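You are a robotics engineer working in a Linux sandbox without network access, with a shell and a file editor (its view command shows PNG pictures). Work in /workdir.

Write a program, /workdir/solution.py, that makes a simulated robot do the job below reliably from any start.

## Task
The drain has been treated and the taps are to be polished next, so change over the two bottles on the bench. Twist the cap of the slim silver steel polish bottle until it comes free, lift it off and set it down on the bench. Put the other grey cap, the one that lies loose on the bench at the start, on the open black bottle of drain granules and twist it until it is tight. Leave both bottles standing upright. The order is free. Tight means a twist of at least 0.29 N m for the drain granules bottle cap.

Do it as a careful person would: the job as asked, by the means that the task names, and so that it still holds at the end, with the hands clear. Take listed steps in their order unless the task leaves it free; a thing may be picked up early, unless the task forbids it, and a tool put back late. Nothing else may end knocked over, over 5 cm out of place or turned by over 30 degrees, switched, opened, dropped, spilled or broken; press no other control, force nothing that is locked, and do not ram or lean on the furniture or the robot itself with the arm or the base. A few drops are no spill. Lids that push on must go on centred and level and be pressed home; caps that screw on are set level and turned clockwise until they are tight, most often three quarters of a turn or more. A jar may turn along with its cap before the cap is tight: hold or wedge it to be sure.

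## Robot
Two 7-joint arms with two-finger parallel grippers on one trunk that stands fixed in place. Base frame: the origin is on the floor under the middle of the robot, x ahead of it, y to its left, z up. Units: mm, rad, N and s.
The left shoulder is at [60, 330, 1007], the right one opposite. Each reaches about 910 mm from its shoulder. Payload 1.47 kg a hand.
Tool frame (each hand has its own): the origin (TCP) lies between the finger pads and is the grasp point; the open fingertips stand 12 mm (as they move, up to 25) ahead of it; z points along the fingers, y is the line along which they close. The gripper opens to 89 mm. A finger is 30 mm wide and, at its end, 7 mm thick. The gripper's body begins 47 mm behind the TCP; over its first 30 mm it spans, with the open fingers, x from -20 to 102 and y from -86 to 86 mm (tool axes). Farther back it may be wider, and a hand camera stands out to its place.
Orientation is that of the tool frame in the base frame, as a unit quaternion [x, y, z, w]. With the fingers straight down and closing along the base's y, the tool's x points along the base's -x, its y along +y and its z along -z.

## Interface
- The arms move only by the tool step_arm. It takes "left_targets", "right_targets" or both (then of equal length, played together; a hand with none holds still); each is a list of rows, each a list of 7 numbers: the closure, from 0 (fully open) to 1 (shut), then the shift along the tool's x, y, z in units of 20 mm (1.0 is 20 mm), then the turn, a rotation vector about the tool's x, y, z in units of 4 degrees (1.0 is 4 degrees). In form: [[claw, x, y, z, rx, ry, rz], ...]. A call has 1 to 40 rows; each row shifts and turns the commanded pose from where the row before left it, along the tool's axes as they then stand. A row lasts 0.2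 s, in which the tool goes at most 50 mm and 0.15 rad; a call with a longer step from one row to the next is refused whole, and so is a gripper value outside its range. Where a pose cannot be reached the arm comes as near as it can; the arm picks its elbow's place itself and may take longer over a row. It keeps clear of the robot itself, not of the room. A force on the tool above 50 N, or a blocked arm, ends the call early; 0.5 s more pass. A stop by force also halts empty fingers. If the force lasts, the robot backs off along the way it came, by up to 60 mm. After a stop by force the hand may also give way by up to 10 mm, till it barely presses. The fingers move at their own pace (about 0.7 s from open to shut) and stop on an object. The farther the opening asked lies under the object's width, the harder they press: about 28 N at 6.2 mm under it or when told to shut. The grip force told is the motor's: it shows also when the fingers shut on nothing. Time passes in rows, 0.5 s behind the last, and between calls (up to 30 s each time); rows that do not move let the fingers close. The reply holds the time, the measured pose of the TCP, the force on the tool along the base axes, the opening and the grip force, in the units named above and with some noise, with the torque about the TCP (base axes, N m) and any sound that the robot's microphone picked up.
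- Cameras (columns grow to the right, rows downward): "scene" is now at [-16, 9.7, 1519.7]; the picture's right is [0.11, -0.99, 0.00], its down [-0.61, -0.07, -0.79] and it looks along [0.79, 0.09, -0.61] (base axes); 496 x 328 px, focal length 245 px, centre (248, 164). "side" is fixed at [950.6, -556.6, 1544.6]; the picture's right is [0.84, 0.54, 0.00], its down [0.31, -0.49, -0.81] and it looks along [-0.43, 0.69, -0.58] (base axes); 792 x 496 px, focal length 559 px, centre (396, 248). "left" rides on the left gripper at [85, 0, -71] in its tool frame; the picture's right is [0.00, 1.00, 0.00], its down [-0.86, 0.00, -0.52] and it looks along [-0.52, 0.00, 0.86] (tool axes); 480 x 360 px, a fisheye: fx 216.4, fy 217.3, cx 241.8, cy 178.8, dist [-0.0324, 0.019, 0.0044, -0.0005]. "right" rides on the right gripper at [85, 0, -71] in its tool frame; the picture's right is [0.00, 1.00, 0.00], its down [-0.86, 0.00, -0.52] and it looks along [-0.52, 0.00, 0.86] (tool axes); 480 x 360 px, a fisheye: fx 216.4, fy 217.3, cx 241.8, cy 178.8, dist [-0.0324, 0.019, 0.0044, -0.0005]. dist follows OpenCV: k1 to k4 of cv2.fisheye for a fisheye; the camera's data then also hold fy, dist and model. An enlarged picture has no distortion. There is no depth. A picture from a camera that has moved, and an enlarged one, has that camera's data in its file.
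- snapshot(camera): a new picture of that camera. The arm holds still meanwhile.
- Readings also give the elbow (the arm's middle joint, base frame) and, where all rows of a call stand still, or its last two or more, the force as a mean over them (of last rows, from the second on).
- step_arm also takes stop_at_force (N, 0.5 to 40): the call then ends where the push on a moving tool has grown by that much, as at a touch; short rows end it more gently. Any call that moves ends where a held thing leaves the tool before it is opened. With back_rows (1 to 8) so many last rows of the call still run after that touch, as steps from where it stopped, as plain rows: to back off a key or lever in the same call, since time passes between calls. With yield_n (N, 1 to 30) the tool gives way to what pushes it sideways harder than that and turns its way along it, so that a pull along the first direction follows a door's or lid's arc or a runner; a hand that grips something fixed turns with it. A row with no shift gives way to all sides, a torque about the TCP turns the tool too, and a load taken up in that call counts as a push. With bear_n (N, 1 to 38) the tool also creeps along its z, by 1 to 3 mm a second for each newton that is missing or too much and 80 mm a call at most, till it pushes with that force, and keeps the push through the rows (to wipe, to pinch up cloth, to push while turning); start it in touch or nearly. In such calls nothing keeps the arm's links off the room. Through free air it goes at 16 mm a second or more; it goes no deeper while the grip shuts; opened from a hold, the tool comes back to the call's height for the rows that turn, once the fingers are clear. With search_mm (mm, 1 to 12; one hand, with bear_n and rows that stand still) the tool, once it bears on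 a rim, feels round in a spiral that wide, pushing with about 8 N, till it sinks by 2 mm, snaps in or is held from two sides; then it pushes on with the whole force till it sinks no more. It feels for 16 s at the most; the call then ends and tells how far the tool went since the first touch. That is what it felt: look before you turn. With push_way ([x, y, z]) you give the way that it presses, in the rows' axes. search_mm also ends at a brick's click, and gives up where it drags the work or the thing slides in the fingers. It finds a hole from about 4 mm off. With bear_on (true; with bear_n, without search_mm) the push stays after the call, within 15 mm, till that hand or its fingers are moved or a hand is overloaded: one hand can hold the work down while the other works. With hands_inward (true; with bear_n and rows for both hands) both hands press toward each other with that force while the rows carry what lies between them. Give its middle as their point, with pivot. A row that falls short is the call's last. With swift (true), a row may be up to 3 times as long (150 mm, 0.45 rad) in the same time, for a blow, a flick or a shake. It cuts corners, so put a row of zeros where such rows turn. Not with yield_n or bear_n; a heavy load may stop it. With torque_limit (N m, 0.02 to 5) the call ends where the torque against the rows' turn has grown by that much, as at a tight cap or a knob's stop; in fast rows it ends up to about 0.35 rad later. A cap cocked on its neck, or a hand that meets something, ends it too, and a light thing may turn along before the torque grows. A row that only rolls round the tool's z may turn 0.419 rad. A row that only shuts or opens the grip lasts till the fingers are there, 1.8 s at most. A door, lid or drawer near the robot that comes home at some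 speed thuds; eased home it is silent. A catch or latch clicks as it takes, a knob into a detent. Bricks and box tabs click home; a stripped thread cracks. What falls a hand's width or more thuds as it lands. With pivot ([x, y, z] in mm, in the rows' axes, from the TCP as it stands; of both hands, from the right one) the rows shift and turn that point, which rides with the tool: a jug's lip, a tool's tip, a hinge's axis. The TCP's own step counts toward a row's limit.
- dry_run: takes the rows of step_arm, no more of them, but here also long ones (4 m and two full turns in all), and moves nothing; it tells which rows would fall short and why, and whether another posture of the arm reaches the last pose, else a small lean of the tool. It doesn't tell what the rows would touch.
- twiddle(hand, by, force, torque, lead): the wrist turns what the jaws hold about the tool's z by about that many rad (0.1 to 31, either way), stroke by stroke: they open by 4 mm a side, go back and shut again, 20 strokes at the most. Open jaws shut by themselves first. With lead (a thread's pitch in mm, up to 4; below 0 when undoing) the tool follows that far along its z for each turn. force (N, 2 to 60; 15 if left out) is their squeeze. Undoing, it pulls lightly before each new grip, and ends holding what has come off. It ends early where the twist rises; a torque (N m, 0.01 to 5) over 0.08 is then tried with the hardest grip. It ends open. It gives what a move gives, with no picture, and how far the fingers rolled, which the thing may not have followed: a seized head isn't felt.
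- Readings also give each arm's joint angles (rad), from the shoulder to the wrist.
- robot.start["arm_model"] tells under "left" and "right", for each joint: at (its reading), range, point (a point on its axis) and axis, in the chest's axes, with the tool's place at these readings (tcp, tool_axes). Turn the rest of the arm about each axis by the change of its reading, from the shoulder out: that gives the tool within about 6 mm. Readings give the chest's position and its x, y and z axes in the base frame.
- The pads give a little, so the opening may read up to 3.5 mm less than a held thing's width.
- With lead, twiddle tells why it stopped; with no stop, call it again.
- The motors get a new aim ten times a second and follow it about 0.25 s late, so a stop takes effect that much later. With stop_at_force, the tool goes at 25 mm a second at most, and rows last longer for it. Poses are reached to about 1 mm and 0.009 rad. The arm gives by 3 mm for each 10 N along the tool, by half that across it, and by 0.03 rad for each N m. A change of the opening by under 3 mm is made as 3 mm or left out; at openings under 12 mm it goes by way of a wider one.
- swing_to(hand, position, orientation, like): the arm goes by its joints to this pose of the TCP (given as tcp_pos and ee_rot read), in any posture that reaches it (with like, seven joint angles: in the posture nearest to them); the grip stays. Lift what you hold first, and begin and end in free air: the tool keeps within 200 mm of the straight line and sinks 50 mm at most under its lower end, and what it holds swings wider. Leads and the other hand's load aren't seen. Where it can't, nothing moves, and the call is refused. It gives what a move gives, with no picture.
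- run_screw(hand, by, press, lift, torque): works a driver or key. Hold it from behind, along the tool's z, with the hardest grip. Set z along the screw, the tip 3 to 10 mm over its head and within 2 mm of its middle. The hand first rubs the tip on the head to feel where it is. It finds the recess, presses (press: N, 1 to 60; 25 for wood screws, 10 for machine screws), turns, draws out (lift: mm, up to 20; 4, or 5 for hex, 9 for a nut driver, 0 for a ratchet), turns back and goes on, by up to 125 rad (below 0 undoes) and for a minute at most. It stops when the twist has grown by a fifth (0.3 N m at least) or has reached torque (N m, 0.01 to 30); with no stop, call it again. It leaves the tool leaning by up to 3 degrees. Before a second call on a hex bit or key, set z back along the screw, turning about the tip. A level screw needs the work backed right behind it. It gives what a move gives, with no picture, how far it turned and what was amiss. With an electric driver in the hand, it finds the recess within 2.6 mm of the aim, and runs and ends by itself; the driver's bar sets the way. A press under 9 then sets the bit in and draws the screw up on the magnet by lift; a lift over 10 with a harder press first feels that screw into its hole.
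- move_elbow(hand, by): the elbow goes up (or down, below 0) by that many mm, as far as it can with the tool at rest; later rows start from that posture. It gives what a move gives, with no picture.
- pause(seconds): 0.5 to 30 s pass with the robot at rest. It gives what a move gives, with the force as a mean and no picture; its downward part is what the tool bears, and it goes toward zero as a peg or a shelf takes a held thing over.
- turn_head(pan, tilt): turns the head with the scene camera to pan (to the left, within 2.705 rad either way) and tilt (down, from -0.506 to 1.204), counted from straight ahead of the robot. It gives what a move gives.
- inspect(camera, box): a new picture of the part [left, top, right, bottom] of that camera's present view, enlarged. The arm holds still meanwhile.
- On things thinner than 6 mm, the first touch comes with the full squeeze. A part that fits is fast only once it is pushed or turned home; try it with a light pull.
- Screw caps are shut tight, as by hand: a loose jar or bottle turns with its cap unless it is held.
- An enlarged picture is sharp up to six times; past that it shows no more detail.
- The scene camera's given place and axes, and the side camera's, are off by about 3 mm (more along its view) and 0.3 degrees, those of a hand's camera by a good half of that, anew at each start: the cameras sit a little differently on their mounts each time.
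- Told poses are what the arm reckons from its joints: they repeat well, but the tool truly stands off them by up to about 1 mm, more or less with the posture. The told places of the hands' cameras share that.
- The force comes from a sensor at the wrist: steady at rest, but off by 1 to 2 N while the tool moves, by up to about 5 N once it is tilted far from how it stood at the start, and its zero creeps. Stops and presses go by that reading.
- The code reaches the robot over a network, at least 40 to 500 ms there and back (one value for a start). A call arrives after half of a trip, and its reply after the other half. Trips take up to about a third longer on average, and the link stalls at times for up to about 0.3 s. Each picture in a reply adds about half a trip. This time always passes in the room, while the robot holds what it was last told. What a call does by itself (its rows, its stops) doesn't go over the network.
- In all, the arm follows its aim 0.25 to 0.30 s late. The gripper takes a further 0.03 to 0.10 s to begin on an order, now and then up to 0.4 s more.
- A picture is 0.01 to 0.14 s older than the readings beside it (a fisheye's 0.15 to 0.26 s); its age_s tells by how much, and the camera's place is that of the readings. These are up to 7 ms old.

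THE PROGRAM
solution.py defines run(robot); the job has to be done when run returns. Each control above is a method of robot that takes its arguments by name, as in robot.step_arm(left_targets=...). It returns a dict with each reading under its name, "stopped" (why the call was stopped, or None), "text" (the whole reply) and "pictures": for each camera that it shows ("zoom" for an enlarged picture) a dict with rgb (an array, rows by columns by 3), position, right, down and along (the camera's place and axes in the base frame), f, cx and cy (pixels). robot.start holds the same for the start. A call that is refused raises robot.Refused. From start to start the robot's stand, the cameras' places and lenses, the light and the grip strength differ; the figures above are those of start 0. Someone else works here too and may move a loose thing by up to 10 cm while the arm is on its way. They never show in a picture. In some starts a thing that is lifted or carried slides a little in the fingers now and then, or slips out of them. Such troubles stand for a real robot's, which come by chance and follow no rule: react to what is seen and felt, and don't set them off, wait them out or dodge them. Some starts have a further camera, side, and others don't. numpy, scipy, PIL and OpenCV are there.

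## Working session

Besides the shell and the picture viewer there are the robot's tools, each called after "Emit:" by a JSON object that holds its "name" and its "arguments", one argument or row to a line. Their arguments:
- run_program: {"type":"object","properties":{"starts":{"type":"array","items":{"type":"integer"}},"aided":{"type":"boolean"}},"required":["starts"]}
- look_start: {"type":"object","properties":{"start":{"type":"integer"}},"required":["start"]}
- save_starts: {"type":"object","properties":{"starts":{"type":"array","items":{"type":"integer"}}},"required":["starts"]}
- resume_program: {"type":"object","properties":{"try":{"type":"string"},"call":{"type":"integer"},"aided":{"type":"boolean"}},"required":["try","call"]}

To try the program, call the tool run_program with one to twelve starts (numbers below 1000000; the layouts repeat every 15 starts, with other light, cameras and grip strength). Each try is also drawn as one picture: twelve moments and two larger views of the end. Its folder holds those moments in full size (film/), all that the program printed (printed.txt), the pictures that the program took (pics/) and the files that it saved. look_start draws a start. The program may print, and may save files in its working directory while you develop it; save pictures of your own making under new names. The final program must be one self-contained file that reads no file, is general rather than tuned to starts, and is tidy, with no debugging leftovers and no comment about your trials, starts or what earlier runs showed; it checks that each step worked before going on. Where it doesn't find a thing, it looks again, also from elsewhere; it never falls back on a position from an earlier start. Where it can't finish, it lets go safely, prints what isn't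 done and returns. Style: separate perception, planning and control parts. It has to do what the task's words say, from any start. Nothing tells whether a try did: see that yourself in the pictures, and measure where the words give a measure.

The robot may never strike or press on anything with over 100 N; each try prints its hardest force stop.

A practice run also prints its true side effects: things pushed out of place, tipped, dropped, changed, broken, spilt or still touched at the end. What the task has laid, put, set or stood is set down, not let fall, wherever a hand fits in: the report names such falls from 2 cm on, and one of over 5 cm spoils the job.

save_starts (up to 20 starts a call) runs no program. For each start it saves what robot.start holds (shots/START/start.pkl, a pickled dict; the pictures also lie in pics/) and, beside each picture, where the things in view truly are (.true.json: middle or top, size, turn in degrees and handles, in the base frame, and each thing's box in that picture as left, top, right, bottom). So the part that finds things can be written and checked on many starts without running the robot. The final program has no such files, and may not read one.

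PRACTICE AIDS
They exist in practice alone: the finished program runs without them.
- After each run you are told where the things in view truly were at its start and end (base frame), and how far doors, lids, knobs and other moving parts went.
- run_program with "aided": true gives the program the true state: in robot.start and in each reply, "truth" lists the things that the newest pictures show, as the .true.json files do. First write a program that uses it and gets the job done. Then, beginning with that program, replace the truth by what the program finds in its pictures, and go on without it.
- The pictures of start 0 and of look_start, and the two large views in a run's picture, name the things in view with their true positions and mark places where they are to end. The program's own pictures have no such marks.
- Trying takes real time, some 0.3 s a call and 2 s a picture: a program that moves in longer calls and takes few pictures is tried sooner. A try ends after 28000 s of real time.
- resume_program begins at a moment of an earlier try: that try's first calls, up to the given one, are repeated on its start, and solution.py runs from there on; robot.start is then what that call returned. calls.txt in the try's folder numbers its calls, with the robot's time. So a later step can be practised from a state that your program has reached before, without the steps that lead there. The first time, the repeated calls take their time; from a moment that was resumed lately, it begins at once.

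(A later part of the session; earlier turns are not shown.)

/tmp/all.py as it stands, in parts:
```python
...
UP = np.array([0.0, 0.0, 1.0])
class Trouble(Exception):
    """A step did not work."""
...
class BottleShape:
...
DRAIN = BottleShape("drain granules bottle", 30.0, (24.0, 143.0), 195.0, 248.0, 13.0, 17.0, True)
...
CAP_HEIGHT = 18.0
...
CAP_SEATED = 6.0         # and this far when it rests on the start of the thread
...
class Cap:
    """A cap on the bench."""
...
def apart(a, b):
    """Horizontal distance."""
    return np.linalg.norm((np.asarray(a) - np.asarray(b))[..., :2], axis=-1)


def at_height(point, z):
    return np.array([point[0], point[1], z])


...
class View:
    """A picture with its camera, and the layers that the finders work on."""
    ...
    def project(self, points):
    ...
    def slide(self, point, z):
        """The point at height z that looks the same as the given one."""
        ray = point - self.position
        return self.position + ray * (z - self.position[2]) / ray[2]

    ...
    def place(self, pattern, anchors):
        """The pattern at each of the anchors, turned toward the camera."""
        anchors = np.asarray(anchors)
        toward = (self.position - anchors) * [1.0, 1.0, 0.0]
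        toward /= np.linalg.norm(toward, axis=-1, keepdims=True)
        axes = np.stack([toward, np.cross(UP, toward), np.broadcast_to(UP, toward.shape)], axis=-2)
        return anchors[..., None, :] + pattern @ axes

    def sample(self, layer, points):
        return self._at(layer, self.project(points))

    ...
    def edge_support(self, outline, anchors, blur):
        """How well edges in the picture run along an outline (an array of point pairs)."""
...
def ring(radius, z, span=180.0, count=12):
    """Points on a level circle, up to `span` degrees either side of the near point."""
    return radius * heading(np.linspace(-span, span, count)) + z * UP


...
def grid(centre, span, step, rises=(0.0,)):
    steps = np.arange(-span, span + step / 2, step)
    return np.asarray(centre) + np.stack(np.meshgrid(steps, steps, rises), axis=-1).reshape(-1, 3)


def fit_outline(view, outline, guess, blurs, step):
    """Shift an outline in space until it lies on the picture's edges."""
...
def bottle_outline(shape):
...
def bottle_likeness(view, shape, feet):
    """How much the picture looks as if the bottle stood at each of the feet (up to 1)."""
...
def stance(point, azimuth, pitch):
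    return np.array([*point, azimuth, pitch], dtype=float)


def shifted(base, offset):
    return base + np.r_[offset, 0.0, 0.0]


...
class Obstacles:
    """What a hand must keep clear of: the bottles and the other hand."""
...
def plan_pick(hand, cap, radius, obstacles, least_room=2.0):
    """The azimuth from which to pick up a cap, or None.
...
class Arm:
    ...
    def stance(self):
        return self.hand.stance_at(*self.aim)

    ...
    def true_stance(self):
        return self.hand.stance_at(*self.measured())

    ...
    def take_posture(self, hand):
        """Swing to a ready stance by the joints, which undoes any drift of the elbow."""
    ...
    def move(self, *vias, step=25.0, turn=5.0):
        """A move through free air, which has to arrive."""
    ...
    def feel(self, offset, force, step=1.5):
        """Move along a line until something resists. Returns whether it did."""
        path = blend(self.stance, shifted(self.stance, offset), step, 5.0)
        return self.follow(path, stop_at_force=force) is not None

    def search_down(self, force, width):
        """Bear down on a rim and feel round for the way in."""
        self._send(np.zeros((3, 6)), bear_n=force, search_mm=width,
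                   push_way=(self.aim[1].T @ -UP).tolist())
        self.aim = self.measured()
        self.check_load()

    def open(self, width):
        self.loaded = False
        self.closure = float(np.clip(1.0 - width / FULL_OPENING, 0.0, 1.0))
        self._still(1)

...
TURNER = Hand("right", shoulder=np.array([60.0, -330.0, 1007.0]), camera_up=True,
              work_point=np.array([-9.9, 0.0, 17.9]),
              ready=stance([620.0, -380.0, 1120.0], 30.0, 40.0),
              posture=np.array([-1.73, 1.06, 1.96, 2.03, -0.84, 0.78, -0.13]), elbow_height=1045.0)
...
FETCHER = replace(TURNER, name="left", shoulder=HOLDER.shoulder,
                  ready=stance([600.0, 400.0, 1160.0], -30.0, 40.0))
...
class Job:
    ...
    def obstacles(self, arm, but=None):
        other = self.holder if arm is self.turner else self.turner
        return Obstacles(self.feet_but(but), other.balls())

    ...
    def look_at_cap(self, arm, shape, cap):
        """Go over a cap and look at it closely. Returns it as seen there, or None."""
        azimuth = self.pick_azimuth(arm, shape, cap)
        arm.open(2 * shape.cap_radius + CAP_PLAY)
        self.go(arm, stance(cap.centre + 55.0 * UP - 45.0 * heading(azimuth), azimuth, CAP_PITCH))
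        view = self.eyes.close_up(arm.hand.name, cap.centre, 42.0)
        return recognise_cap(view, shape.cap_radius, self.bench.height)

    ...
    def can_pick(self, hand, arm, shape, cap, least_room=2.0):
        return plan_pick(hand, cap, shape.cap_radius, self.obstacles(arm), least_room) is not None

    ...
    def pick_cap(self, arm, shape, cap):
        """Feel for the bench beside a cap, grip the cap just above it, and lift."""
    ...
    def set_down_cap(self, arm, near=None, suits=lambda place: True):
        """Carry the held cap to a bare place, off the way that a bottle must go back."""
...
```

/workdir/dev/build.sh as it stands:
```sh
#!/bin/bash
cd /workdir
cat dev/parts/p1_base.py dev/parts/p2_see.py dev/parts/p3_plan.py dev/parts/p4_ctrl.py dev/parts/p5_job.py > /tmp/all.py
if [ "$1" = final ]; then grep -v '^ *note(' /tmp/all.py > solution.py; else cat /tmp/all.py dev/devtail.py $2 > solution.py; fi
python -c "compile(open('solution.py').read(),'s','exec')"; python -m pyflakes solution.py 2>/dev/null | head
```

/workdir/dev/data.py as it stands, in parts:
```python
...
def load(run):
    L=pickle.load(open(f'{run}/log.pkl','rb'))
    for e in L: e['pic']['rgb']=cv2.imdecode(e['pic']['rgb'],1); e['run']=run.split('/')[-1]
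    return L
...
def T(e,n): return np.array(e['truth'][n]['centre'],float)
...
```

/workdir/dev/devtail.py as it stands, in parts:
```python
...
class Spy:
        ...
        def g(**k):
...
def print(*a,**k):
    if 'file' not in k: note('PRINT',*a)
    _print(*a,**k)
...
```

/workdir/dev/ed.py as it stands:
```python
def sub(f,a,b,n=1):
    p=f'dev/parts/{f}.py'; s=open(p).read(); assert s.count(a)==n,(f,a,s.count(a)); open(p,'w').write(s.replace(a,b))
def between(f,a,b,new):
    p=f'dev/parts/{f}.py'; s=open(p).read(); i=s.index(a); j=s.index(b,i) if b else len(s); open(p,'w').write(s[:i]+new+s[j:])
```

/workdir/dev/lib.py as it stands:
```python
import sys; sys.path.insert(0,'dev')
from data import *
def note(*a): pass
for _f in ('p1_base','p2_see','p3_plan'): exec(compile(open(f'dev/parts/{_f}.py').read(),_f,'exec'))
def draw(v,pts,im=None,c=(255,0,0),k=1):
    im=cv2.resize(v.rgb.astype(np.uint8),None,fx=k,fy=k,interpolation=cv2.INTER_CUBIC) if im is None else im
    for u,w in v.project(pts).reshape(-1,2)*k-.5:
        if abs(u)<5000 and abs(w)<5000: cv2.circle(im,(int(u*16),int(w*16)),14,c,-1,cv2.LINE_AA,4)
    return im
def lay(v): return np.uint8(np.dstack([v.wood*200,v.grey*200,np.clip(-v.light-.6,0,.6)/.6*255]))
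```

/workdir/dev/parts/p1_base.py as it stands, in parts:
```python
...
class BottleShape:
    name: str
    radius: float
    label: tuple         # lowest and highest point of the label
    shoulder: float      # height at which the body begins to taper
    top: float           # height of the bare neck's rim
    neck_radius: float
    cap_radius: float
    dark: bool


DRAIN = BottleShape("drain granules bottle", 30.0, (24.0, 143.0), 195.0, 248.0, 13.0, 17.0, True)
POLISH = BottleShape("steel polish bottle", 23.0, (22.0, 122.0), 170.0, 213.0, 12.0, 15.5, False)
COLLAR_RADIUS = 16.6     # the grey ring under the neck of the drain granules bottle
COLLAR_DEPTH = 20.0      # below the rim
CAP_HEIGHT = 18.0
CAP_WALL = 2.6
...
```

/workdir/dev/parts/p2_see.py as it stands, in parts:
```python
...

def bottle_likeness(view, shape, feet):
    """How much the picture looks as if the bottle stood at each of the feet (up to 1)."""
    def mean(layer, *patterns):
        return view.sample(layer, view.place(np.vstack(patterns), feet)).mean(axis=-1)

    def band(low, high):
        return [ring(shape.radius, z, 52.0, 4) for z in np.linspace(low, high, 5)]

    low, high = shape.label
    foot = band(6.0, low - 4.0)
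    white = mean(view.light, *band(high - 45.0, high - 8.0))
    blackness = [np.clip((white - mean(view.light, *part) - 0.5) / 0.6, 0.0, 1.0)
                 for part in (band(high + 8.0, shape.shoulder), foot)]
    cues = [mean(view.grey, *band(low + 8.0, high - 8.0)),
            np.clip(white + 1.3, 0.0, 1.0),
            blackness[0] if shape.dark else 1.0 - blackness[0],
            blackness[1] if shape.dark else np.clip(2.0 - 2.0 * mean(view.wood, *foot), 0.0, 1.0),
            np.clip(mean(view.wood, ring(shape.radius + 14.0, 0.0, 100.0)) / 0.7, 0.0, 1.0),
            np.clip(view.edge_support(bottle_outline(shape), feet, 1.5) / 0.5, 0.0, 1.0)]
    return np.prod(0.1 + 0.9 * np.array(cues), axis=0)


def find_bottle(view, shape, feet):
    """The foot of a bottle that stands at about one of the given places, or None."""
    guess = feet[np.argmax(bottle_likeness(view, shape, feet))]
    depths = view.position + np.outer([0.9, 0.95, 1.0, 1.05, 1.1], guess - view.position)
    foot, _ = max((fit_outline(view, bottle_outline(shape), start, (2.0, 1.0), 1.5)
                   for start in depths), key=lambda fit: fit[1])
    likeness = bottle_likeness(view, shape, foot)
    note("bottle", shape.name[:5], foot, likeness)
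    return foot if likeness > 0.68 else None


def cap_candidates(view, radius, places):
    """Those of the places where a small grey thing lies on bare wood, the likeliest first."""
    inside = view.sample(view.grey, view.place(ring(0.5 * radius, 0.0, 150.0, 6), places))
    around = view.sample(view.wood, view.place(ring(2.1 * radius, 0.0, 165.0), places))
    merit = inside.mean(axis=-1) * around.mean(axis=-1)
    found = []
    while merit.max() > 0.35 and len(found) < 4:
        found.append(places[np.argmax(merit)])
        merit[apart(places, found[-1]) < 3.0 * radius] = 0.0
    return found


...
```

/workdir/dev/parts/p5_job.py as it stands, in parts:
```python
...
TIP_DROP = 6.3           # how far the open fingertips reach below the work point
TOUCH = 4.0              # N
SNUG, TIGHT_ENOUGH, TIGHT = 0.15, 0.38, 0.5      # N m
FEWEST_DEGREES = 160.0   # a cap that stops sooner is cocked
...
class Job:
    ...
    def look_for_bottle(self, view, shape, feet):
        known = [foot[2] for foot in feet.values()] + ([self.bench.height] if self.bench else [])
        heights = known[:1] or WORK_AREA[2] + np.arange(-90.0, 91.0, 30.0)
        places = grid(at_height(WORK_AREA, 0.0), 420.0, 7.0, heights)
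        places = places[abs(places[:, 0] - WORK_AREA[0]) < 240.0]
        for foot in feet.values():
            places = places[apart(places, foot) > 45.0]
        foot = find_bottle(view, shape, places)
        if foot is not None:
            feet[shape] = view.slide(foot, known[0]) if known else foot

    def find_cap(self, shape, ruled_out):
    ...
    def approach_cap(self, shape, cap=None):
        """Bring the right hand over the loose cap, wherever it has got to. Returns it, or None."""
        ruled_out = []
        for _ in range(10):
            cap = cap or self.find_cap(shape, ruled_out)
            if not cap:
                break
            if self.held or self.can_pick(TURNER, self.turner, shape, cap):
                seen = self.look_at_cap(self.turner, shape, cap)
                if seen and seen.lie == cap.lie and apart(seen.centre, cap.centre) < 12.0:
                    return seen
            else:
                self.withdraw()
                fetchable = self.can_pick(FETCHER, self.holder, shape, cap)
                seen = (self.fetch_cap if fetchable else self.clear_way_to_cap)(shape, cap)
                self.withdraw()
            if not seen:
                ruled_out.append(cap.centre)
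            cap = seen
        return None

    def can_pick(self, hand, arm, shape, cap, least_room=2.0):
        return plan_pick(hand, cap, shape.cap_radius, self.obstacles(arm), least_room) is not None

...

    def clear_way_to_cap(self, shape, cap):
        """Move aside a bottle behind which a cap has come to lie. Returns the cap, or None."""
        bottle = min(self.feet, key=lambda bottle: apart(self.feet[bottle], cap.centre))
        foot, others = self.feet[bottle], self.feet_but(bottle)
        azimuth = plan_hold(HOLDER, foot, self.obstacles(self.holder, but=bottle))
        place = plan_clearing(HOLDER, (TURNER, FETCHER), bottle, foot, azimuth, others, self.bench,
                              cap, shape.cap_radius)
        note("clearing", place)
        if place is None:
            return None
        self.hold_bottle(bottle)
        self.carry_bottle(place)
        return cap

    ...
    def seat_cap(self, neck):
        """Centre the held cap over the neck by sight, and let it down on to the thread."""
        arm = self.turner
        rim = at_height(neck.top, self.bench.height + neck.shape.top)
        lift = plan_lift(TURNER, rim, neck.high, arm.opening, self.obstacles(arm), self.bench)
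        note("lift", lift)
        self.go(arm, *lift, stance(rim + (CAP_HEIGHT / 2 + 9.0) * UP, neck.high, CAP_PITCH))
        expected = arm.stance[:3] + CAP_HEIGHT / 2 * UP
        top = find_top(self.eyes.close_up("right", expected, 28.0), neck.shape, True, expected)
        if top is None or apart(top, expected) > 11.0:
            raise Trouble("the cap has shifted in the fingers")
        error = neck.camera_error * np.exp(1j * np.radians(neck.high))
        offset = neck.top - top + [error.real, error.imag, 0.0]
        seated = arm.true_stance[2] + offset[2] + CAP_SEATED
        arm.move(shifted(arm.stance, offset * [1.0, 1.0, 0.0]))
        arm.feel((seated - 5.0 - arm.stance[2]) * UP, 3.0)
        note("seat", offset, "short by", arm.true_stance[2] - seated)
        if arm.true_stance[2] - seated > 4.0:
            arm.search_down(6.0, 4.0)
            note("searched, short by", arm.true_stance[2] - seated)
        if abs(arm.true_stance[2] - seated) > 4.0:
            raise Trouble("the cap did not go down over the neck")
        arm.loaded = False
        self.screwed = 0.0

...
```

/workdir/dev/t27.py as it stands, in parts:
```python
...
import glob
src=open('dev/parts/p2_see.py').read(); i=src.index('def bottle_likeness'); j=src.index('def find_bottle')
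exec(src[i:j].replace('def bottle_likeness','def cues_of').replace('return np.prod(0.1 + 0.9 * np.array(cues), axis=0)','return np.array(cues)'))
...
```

```bash
cd /workdir; cp -r dev/parts dev/parts_v2; cat > /tmp/e.py <<'E'
exec(open('dev/ed.py').read())
sub('p1_base','''    cap_radius: float
    dark: bool
''','''    cap_radius: float
    body_shade: tuple    # how much darker than the label's white the body is, as a log ratio
    foot_shade: tuple    # the same below the label
''')
sub('p1_base','''DRAIN = BottleShape("drain granules bottle", 30.0, (24.0, 143.0), 195.0, 248.0, 13.0, 17.0, True)
POLISH = BottleShape("steel polish bottle", 23.0, (22.0, 122.0), 170.0, 213.0, 12.0, 15.5, False)
''','''DRAIN = BottleShape("drain granules bottle", 30.0, (24.0, 143.0), 195.0, 248.0, 13.0, 17.0,
                    body_shade=(0.9, np.inf), foot_shade=(0.9, np.inf))
POLISH = BottleShape("steel polish bottle", 23.0, (22.0, 122.0), 170.0, 213.0, 12.0, 15.5,
                     body_shade=(0.1, 0.45), foot_shade=(0.42, 0.9))
''')
between('p2_see','def bottle_likeness','def cap_candidates','''def bottle_likeness(view, shape, feet):
    """How much the picture looks as if the bottle stood at each of the feet (up to 1)."""
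    def mean(layer, pattern):
        return view.sample(layer, view.place(pattern, feet)).mean(axis=-1)

    def band(low, high):
        return np.vstack([ring(shape.radius, z, 52.0, 4) for z in np.linspace(low, high, 5)])

    def shaded(pattern, least, most):
        shade = white - mean(view.light, pattern)
        return 1.0 + np.minimum(shade - least, most - shade) / 0.4

    low, high = shape.label
    body = band(high + 8.0, shape.shoulder)
    white = mean(view.light, band(high - 45.0, high - 8.0))
    cues = [mean(view.grey, band(low + 8.0, high - 8.0)),
            white + 1.2,
            shaded(body, *shape.body_shade),
            shaded(band(6.0, low - 4.0), *shape.foot_shade),
            mean(np.maximum(view.grey, view.light < -1.0), body) / 0.85,
            mean(view.wood, ring(shape.radius + 14.0, 0.0, 100.0)) / 0.7,
            view.edge_support(bottle_outline(shape), feet, 1.5) / 0.42]
    return np.prod(0.1 + 0.9 * np.clip(cues, 0.0, 1.0), axis=0)


def spot_bottle(view, shape, feet):
    """Where a bottle stands, near one of the given places and at its height, or None."""
    feet = grid(feet[np.argmax(bottle_likeness(view, shape, feet))], 8.0, 2.0)
    likeness = bottle_likeness(view, shape, feet)
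    note("spot", shape.name[:5], feet[np.argmax(likeness)], likeness.max())
    return feet[np.argmax(likeness)] if likeness.max() > 0.7 else None


def find_bottle(view, shape, feet):
    """The same, measured by its outline, which also tells the height of its foot."""
    guess = spot_bottle(view, shape, feet)
    if guess is None:
        return None
    depths = view.position + np.outer([0.9, 0.95, 1.0, 1.05, 1.1], guess - view.position)
    foot, _ = max((fit_outline(view, bottle_outline(shape), start, (2.0, 1.0), 1.5)
                   for start in depths), key=lambda fit: fit[1])
    note("bottle", shape.name[:5], foot, bottle_likeness(view, shape, foot))
    return foot if bottle_likeness(view, shape, foot) > 0.6 else None


''')
E
python /tmp/e.py
cat > dev/t30.py <<'E'
exec(open('dev/lib.py').read())
import glob
from multiprocessing import Pool
WORK=np.array([700.,0,860.])
def work(r):
    out=[]
    try: L=load(r)
    except Exception: return out
    k={}
    for e in L:
      for shape,N,O in ((POLISH,P,D),(DRAIN,D,P)):
        if not e['tag'].startswith(('survey','find_cap','hold_bottle')) or N not in e['truth']: continue
        if e['tag'].startswith('find_cap') and e['tag'].endswith('insp'): continue
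        key=(N,e['tag'][:4],e['cam'],e['tag'][-4:],tuple(np.round(np.array(e['pic']['position'])/30)), e['n'] if e['tag'].endswith('insp') else 0)
        if key in k: continue
        k[key]=1
        v=View(e['pic']); t=T(e,N); t[2]=862
        px=v.project(np.array([t,t+200*UP]))
        vis=not((px<0).any() or (px>v.size).any())
        pl=grid(at_height(WORK,862),420,7.); pl=pl[abs(pl[:,0]-700)<240]
        if e['cam']=='left':
            if apart(t,v.position)>260: continue
            pl=grid(t+[5,-6,0],24.,3.,range(-12,13,4))
        elif shape is POLISH and O in e['truth']: pl=pl[apart(pl,T(e,O))>45]
        a=grid(pl[bottle_likeness(v,shape,pl).argmax()],8,2.); l=bottle_likeness(v,shape,a); a=a[l.argmax()]
        far=pl[apart(pl,t)>40]
        lf=np.zeros(1); b=t
        if len(far) and e['cam']!='left':
            b=grid(far[bottle_likeness(v,shape,far).argmax()],8,2.); lf=bottle_likeness(v,shape,b); b=b[lf.argmax()]
        f=find_bottle(v,shape,pl) if e['cam']=='left' else None
        out.append((r[5:],e['n'],e['cam'],e['tag'][-4:],N[:5],vis,a-t,l.max(),b,lf.max(),None if f is None else f-t))
    return out
if __name__=='__main__':
    rs=sorted(glob.glob('runs/027*')+glob.glob('runs/024*')+glob.glob('runs/026*')+glob.glob('runs/020*'))
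    with Pool(2) as p: R=sum(p.map(work,rs),[])
    for N in ('steel','drain'):
      for cam in (('scene','insp'),('scene','snap'),('right','snap'),('left','snap')):
        S=[x for x in R if x[2:5]==(*cam,N)]; G=[x for x in S if apart(x[6],[0,0,0])<20]
        print(N,cam,len(S),'hit',len(G),'accepted',sum(x[7]>.7 for x in G),'wrong accepted',sum(x[7]>.7 for x in S if apart(x[6],[0,0,0])>=20))
        if G: print('   true',np.percentile([x[7] for x in G],[0,10,50,100]),'false',np.percentile([x[9] for x in S],[50,90,100]),'err',np.abs([x[6] for x in G]).max(0))
        for x in sorted(S,key=lambda x:-x[9])[:2]: print('     F',x[0],x[1],x[8],round(x[9],2),x[6])
        if cam[0]=='left' or cam[1]=='insp':
            for x in sorted(S,key=lambda x:x[7])[:3]: print('     low',x[0],x[1],x[6],round(x[7],2),x[10])
        if cam[0]=='left': print('   fit',sum(x[10] is None for x in S),np.abs([x[10] for x in S if x[10] is not None]).max(0))
E
time python dev/t30.py
```

```text
steel ('scene', 'insp') 109 hit 109 accepted 109 wrong accepted 0
   true [0.85 0.91 0.98 1.  ] false [0.18 0.29 0.52] err [13. 13.  0.]
     F 026_start6 350 [757. 182. 862.] 0.52 [-13. -13.   0.]
     F 026_start6 333 [757. 182. 862.] 0.51 [-13. -13.   0.]
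     low 026_start2 7 [-4. -9.  0.] 0.85 None
     low 026_start2 72 [-4. -9.  0.] 0.85 None
     low 026_start2 208 [-4. -9.  0.] 0.85 None
steel ('scene', 'snap') 25 hit 25 accepted 11 wrong accepted 0
   true [0.45 0.61 0.69 0.86] false [0.17 0.24 0.51] err [13. 11.  0.]
     F 024_start9 89 [ 733. -399.  862.] 0.51 [-2.  3.  0.]
     F 026_start6 85 [757. 184. 862.] 0.33 [-13. -11.   0.]
steel ('right', 'snap') 36 hit 24 accepted 19 wrong accepted 0
   true [0.18 0.22 0.82 0.91] false [0.18 0.39 0.66] err [19. 18.  0.]
     F 024_start0 9 [781. 169. 862.] 0.66 [ -6. -18.   0.]
     F 020_start0 9 [781. 169. 862.] 0.66 [ -6. -18.   0.]
steel ('left', 'snap') 48 hit 22 accepted 21 wrong accepted 2
   true [0.61 1.   1.   1.  ] false [0. 0. 0.] err [14. 12.  8.]
     F 020_start0 14 [790. 200. 862.] 0.0 [ 30. -19.  -4.]
     F 020_start0 206 [790. 200. 862.] 0.0 [10. -8. -4.]
     low 026_start2 11 [ 37. -23.  -8.] 0.09 None
     low 027_start19 615 [ 35. -25. -12.] 0.11 None
     low 027_start16 19 [ 37. -20.   4.] 0.11 None
   fit 26 [7.53 4.24 5.47]
drain ('scene', 'insp') 109 hit 109 accepted 109 wrong accepted 0
   true [0.97 0.99 1.   1.  ] false [0.06 0.08 0.08] err [17.  9.  0.]
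     F 027_start12 192 [708. -19. 862.] 0.08 [ 0. -1.  0.]
     F 027_start12 104 [708. -19. 862.] 0.08 [ 0. -1.  0.]
     low 027_start11 7 [ 9. -3.  0.] 0.97 None
     low 027_start11 30 [ 9. -3.  0.] 0.97 None
     low 027_start20 7 [ 6. -3.  0.] 0.98 None
drain ('scene', 'snap') 25 hit 25 accepted 25 wrong accepted 0
   true [0.97 0.98 0.99 1.  ] false [0.06 0.08 0.15] err [16.  8.  0.]
     F 024_start9 89 [ 837. -276.  862.] 0.15 [5. 3. 0.]
     F 027_start12 6 [708. -19. 862.] 0.08 [ 6. -1.  0.]
drain ('right', 'snap') 36 hit 30 accepted 22 wrong accepted 0
   true [0.06 0.08 0.95 0.99] false [0.02 0.06 0.07] err [ 5. 13.  0.]
     F 024_start0 9 [776. -48. 862.] 0.07 [-4.  1.  0.]
     F 020_start0 9 [776. -48. 862.] 0.07 [-4.  1.  0.]
drain ('left', 'snap') 26 hit 10 accepted 10 wrong accepted 16
   true [1. 1. 1. 1.] false [0. 0. 0.] err [17. 17.  8.]
     F 020_start0 14 [790. -20. 862.] 0.0 [ 13. -14.  -4.]
     F 020_start1 14 [690. -20. 862.] 0.0 [ 11. -17.  -4.]
     low 020_start0 14 [ 13. -14.  -4.] 1.0 [ 0.37  0.67 -1.68]
     low 020_start1 14 [ 11. -17.  -4.] 1.0 [-2.18  0.7   0.12]
     low 020_start3 14 [ 17. -21.  -8.] 1.0 [-0.83 -1.4  -0.62]
   fit 0 [6.53 2.61 6.25]
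real	1m45.589s
user	2m59.038s
sys	0m7.399s
```

```bash
cd /workdir; cat > /tmp/e.py <<'E'
exec(open('dev/ed.py').read())
sub('p2_see','''            mean(view.wood, ring(shape.radius + 14.0, 0.0, 100.0)) / 0.7,
            view.edge_support(bottle_outline(shape), feet, 1.5) / 0.42]
    return np.prod(0.1 + 0.9 * np.clip(cues, 0.0, 1.0), axis=0)
''','''            mean(view.wood, ring(shape.radius + 14.0, 0.0, 100.0)) / 0.7]
    edges = 0.25 + 1.8 * view.edge_support(bottle_outline(shape), feet, 1.5)
    return edges * np.prod(0.1 + 0.9 * np.clip(cues, 0.0, 1.0), axis=0)
''')
sub('p2_see','stood at each of the feet (up to 1).','stood at each of the feet (about 1 if so).')
sub('p5_job','''        foot = find_bottle(view, shape, places)
        if foot is not None:
            feet[shape] = view.slide(foot, known[0]) if known else foot
''','''        foot = (spot_bottle if known else find_bottle)(view, shape, places)
        if foot is not None:
            feet[shape] = foot
''')
E
python /tmp/e.py
sed -i "s/            if apart(t,v.position)>260: continue/            if apart(t,v.position)>260 or abs(v.project(t+105*UP)[0]-242)>70: continue/" dev/t30.py
sed -i "s/        f=find_bottle(v,shape,pl) if e\['cam'\]=='left' else None/        f=find_bottle(v,shape,pl) if e['cam']=='left' else None\n        if shape is DRAIN and e['tag'].endswith('insp') and e['n']<9:\n            for dz in (0,15):\n                pl=grid(at_height(WORK,0),420,7.,860+dz+np.arange(-90,91,30.)); pl=pl[abs(pl[:,0]-700)<240]; g=find_bottle(v,shape,pl); print(r[5:],dz,None if g is None else (g-t).round(), None if g is None else (spot_bottle(v,POLISH,grid(at_height(WORK,g[2]),420,7.))-[t[0],200,862]).round())/" dev/t30.py
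time python dev/t30.py
```

```text
steel ('scene', 'insp') 109 hit 109 accepted 109 wrong accepted 0
   true [0.88 0.93 0.98 1.09] false [0.23 0.34 0.54] err [13. 13.  0.]
     F 026_start6 350 [757. 182. 862.] 0.54 [-13. -13.   0.]
     F 026_start6 333 [757. 182. 862.] 0.54 [-13. -13.   0.]
     low 026_start2 7 [-4. -9.  0.] 0.88 None
     low 026_start2 208 [-4. -9.  0.] 0.88 None
     low 020_start3 385 [2. 0. 0.] 0.89 None
steel ('scene', 'snap') 25 hit 25 accepted 21 wrong accepted 0
   true [0.52 0.67 0.74 0.88] false [0.2  0.28 0.54] err [13. 11.  0.]
     F 024_start9 89 [ 732. -397.  862.] 0.54 [-2.  3.  0.]
     F 027_start16 6 [727. 206. 862.] 0.31 [ 9. -2.  0.]
steel ('right', 'snap') 36 hit 25 accepted 19 wrong accepted 0
   true [0.21 0.23 0.86 1.11] false [0.22 0.32 0.68] err [18. 18.  0.]
     F 024_start0 9 [781. 169. 862.] 0.68 [ -6. -18.   0.]
     F 020_start0 9 [781. 169. 862.] 0.68 [ -6. -18.   0.]
steel ('left', 'snap') 22 hit 22 accepted 22 wrong accepted 0
   true [1.2  1.24 1.35 1.5 ] false [0. 0. 0.] err [10.  6.  8.]
     F 020_start0 206 [790. 200. 862.] 0.0 [-3.  3. -4.]
     F 020_start1 114 [690. 200. 862.] 0.0 [-6.  3.  0.]
     low 020_start3 451 [-4.  0.  0.] 1.2 [-1.88 -1.05 -0.96]
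     low 026_start2 212 [-8.  5. -4.] 1.22 [-5.53  3.37 -2.31]
     low 020_start3 244 [-2.  0.  0.] 1.24 [-1.67 -0.91 -0.97]
   fit 0 [7.52 4.23 5.47]
drain ('scene', 'insp') 109 hit 109 accepted 109 wrong accepted 0
   true [1.72 1.79 1.86 2.01] false [0.07 0.09 0.1 ] err [11. 10.  0.]
     F 026_start6 350 [757. -30. 862.] 0.1 [-11.  -9.   0.]
     F 026_start6 262 [755. -30. 862.] 0.09 [-11.  -9.   0.]
     low 027_start11 30 [ 0. -5.  0.] 1.72 None
     low 027_start11 7 [ 0. -5.  0.] 1.72 None
     low 026_start6 77 [-11. -10.   0.] 1.74 None
drain ('scene', 'snap') 25 hit 25 accepted 25 wrong accepted 0
   true [1.37 1.49 1.58 1.7 ] false [0.07 0.08 0.2 ] err [11. 10.  0.]
     F 024_start9 89 [ 840. -277.  862.] 0.2 [3. 3. 0.]
     F 026_start6 6 [757. -28. 862.] 0.09 [-11. -10.   0.]
drain ('right', 'snap') 36 hit 30 accepted 22 wrong accepted 0
   true [0.08 0.1  1.43 1.58] false [0.03 0.08 0.1 ] err [5. 6. 0.]
     F 027_start15 9 [813. -43. 862.] 0.1 [-4. -3.  0.]
     F 020_start3 9 [813. -41. 862.] 0.09 [-2.  1.  0.]
drain ('left', 'snap') 26 hit 26 accepted 26 wrong accepted 0
   true [1.29 1.44 1.64 1.78] false [0. 0. 0.] err [7. 3. 8.]
     F 020_start0 14 [790. -20. 862.] 0.0 [0. 0. 0.]
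     F 020_start1 14 [690. -20. 862.] 0.0 [-1.  0.  0.]
     low 026_start2 84 [-4.  3. -4.] 1.29 [-4.    2.46 -2.01]
     low 026_start2 51 [-6.  2. -4.] 1.33 [-4.95  1.22 -2.41]
     low 026_start2 116 [-4.  3. -4.] 1.43 [-3.87  2.28 -2.79]
   fit 0 [6.53 2.62 6.23]
real	2m37.816s
user	4m13.534s
sys	0m22.417s
```

```bash
cd /workdir; cat > /tmp/e.py <<'E'
exec(open('dev/ed.py').read())
between('p5_job','''        offset = neck.top - top + [error.real''','''        arm.loaded = False
        self.screwed = 0.0''','''        offset = at_height(neck.top - top + [error.real, error.imag, 0.0], 0.0)
        seated = rim[2] + CAP_SEATED - CAP_HEIGHT / 2
        arm.move(shifted(arm.stance, offset))
        touched = arm.feel((seated - 7.0 - arm.stance[2]) * UP, 3.0)
        note("seat", offset, "short by", arm.true_stance[2] - seated)
        if arm.true_stance[2] - seated > SEAT_PLAY:
            arm.search_down(6.0, 4.0)
            note("searched, short by", arm.true_stance[2] - seated)
        if not touched or arm.true_stance[2] - seated > SEAT_PLAY:
            raise Trouble("the cap did not go down over the neck")
''')
sub('p5_job','''TOUCH = 4.0              # N
''','''SEAT_PLAY = 6.5          # a cap that stays higher than this stands on the neck's rim
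TOUCH = 4.0              # N
''')
between('p5_job','    def can_pick(','    def clear_way_to_cap','''    def can_pick(self, hand, shape, cap):
        arm = self.turner if hand is TURNER else self.holder
        return plan_pick(hand, cap, shape.cap_radius, self.obstacles(arm)) is not None

    def fetch_cap(self, shape, cap):
        """Bring a cap within the right hand's reach with the left one. Returns it, or None."""
        def within_reach(place):
            azimuth = plan_pick(TURNER, Cap(place), shape.cap_radius, Obstacles(self.feet), 25.0)
            return azimuth is not None

        arm = self.holder
        arm.take_posture(FETCHER)
        cap = self.look_at_cap(arm, shape, cap)
        if not cap:
            return None
        self.pick_cap(arm, shape, cap)
        return self.set_down_cap(arm, np.mean(list(self.feet.values()), axis=0), within_reach)

''')
sub('p5_job','self.can_pick(TURNER, self.turner, shape, cap)','self.can_pick(TURNER, shape, cap)')
sub('p5_job','self.can_pick(FETCHER, self.holder, shape, cap)','self.can_pick(FETCHER, shape, cap)')
E
python /tmp/e.py; dev/build.sh; cat > dev/t31.py <<'E'
exec(open('dev/lib.py').read())
WORK=np.array([700.,0,860.])
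for r in sorted(glob.glob('runs/027*')):
    L=load(r); e=[e for e in L if e['tag'].startswith('survey') and e['tag'].endswith('insp')][0]
    v=View(e['pic']); t=T(e,D); t[2]=860
    for dz in (0,15):
        pl=grid(at_height(WORK,0),420,7.,860+dz+np.arange(-90,91,30.)); pl=pl[abs(pl[:,0]-700)<240]; g=find_bottle(v,DRAIN,pl)
        print(r[5:],dz,None if g is None else (g-t).round(), None if g is None else (spot_bottle(v,POLISH,grid(at_height(WORK,g[2]),420,7.))-[t[0],200,860]).round(),flush=True)
E
python dev/t31.py
```

```text
027_start11 0 [-2. -4.  5.] [-5. -4.  5.]
027_start11 15 [-2. -4.  5.] [-5. -4.  5.]
027_start12 0 [ 2. -2. -3.] [-4.  0. -3.]
027_start12 15 [ 2. -2. -3.] [-4.  0. -3.]
027_start13 0 [3. 3. 2.] [-1.  3.  2.]
027_start13 15 [3. 3. 2.] [-1.  3.  2.]
027_start14 0 [ 8. -2.  1.] [ 4. -2.  1.]
027_start14 15 [ 8. -2.  1.] [ 4. -2.  1.]
027_start15 0 [-1.  1.  4.] [-4.  1.  4.]
027_start15 15 [-1.  1.  4.] [-4.  1.  4.]
027_start16 0 [ 7. -6.  3.] [ 7. -4.  3.]
027_start16 15 [ 7. -6.  3.] [ 6. -4.  3.]
027_start17 0 [ 9. -3. -3.] [ 4. -2. -3.]
027_start17 15 [ 9. -3. -3.] [ 4. -2. -3.]
027_start18 0 [ 6. -3. -1.] [ 3. -2. -1.]
027_start18 15 [ 6. -3. -1.] [ 3. -2. -1.]
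027_start19 0 [5. 0. 2.] [4. 0. 2.]
027_start19 15 [5. 0. 2.] [4. 0. 2.]
027_start20 0 [-1. -5.  1.] [ 2. -4.  1.]
027_start20 15 [-2. -5.  2.] [ 0. -4.  2.]
```

```bash
cd /workdir; dev/build.sh final; grep -n "note\b\|note(" solution.py; awk 'length>100{print FILENAME": "FNR": "length}' solution.py; python -m pyflakes solution.py; python - <<'E'
import ast,re
s=open('/workdir/solution.py').read(); t=ast.parse(s)
names=set()
for n in ast.walk(t):
    if isinstance(n,(ast.FunctionDef,ast.ClassDef)): names.add(n.name)
for n in t.body:
    if isinstance(n,ast.Assign):
        for x in ast.walk(n.targets[0]):
            if isinstance(x,ast.Name): names.add(x.id)
print([n for n in names if len(re.findall(r'\b'+n+r'\b',s))<2])
import builtins
defined=set(names)|set(dir(builtins))
for n in ast.walk(t):
    if isinstance(n,ast.Name) and isinstance(n.ctx,ast.Store): defined.add(n.id)
    if isinstance(n,ast.arg): defined.add(n.arg)
    if isinstance(n,ast.alias): defined.add(n.asname or n.name)
    if isinstance(n,ast.ExceptHandler) and n.name: defined.add(n.name)
print({n.id for n in ast.walk(t) if isinstance(n,ast.Name) and n.id not in defined})
E
wc -l solution.py; grep -n "#" solution.py | grep -v "=====" | cut -c1-150; grep -n "\.dark" solution.py
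```

```text
[]
set()
1452 solution.py
29:# The things
36:    label: tuple         # lowest and highest point of the label
37:    shoulder: float      # height at which the body begins to taper
38:    top: float           # height of the bare neck's rim
41:    body_shade: tuple    # how much darker than the label's white the body is, as a log ratio
42:    foot_shade: tuple    # the same below the label
49:COLLAR_RADIUS = 16.6     # the grey ring under the neck of the drain granules bottle
50:COLLAR_DEPTH = 20.0      # below the rim
54:CAP_TIGHT = 3.0          # a tight cap's top stands this far above the rim
55:CAP_SEATED = 6.0         # and this far when it rests on the start of the thread
56:THREAD_LEAD = 3.0        # mm per turn
63:    lie: str = "upright"     # "upright", "inverted" or "side"
64:    axis: float = 0.0        # on its side: the azimuth of its axis
90:# Perception
92:# Patterns are sets of points about a thing's axis: x toward the camera, z up.
341:    spill = (grey * beyond).sum() / max(beyond.sum(), 1.0)   # part of something larger?
417:# Planning
419:# A stance is [x, y, z, azimuth, pitch]: where a hand's work point is, and which
420:# way its fingers point. The line along which they close always stays level, so
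421:# a blend of two stances with the same point is a pure turn about that point.
423:HOLD_HEIGHT = 105.0      # where the left hand holds a bottle
428:CAP_PLAY = 16.0          # how much wider than a cap the fingers open
429:TUMBLED_PITCH = 120.0    # pitch at which a cap has been turned over by a quarter
430:ARM_SPAN = 635.0         # usable distance from shoulder to wrist
431:FULL_SPAN = 646.0        # the same with the elbow all but straight
432:SIDE_LIMIT = 520.0       # with the wrist farther out, the elbow swings wide into the room
433:STROKE = 56.0            # longest turn of a cap in one grip
435:HOVER = 40.0             # height of the work point over a rim, before and after the work
436:LIFT = 25.0              # how high a cap is carried over the bench
438:MARGIN = 15.0            # room wanted between a hand and anything else
471:    work_point: np.ndarray   # in the tool frame
472:    ready: np.ndarray        # the stance between steps, clear of the bench
473:    posture: np.ndarray      # the joint angles there
474:    elbow_height: float      # low and out, so that the work stays far from the joints' ends
545:            # The robot itself keeps the thick parts of its arms a little farther apart.
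759:# Control
923:# The job
934:# The left hand, rolled over to mirror the right one, can take a cap off the bench too.
939:WORK_AREA = np.array([700.0, 0.0, 860.0])    # the middle of what both hands reach
941:SETBACKS, SLIPS = 6, 15  # how many of each a step may meet before it is given up
942:TIP_DROP = 6.3           # how far the open fingertips reach below the work point
943:SEAT_PLAY = 6.5          # a cap that stays higher than this stands on the neck's rim
944:TOUCH = 4.0              # N
945:SNUG, TIGHT_ENOUGH, TIGHT = 0.15, 0.38, 0.5      # N m
946:FEWEST_DEGREES = 160.0   # a cap that stops sooner is cocked
954:    top: np.ndarray          # the height is in the camera's terms
956:    camera_error: complex    # ahead + 1j * to the left of the hand
957:    low: float               # the azimuths between which the hand can turn the cap
969:        self.feet = {}           # where the bottles stand
970:        self.homes = {}          # where they stood when first taken
972:        self.held = None         # the bottle in the left hand
973:        self.screwed = 0.0       # degrees that the drain cap has been turned on
974:        self.cap_set_down = True     # false from lifting a cap until the hand has put it down
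976:    # ---- The steps ----------------------------------------------------------
1032:    # ---- Getting about ------------------------------------------------------
1067:    # ---- Looking ------------------------------------------------------------
1129:    # ---- The left hand and the bottles --------------------------------------
1184:    # ---- A cap on the bench -------------------------------------------------
1320:    # ---- The right hand and a cap on a bottle -------------------------------
python3.13: No module named pyflakes
```

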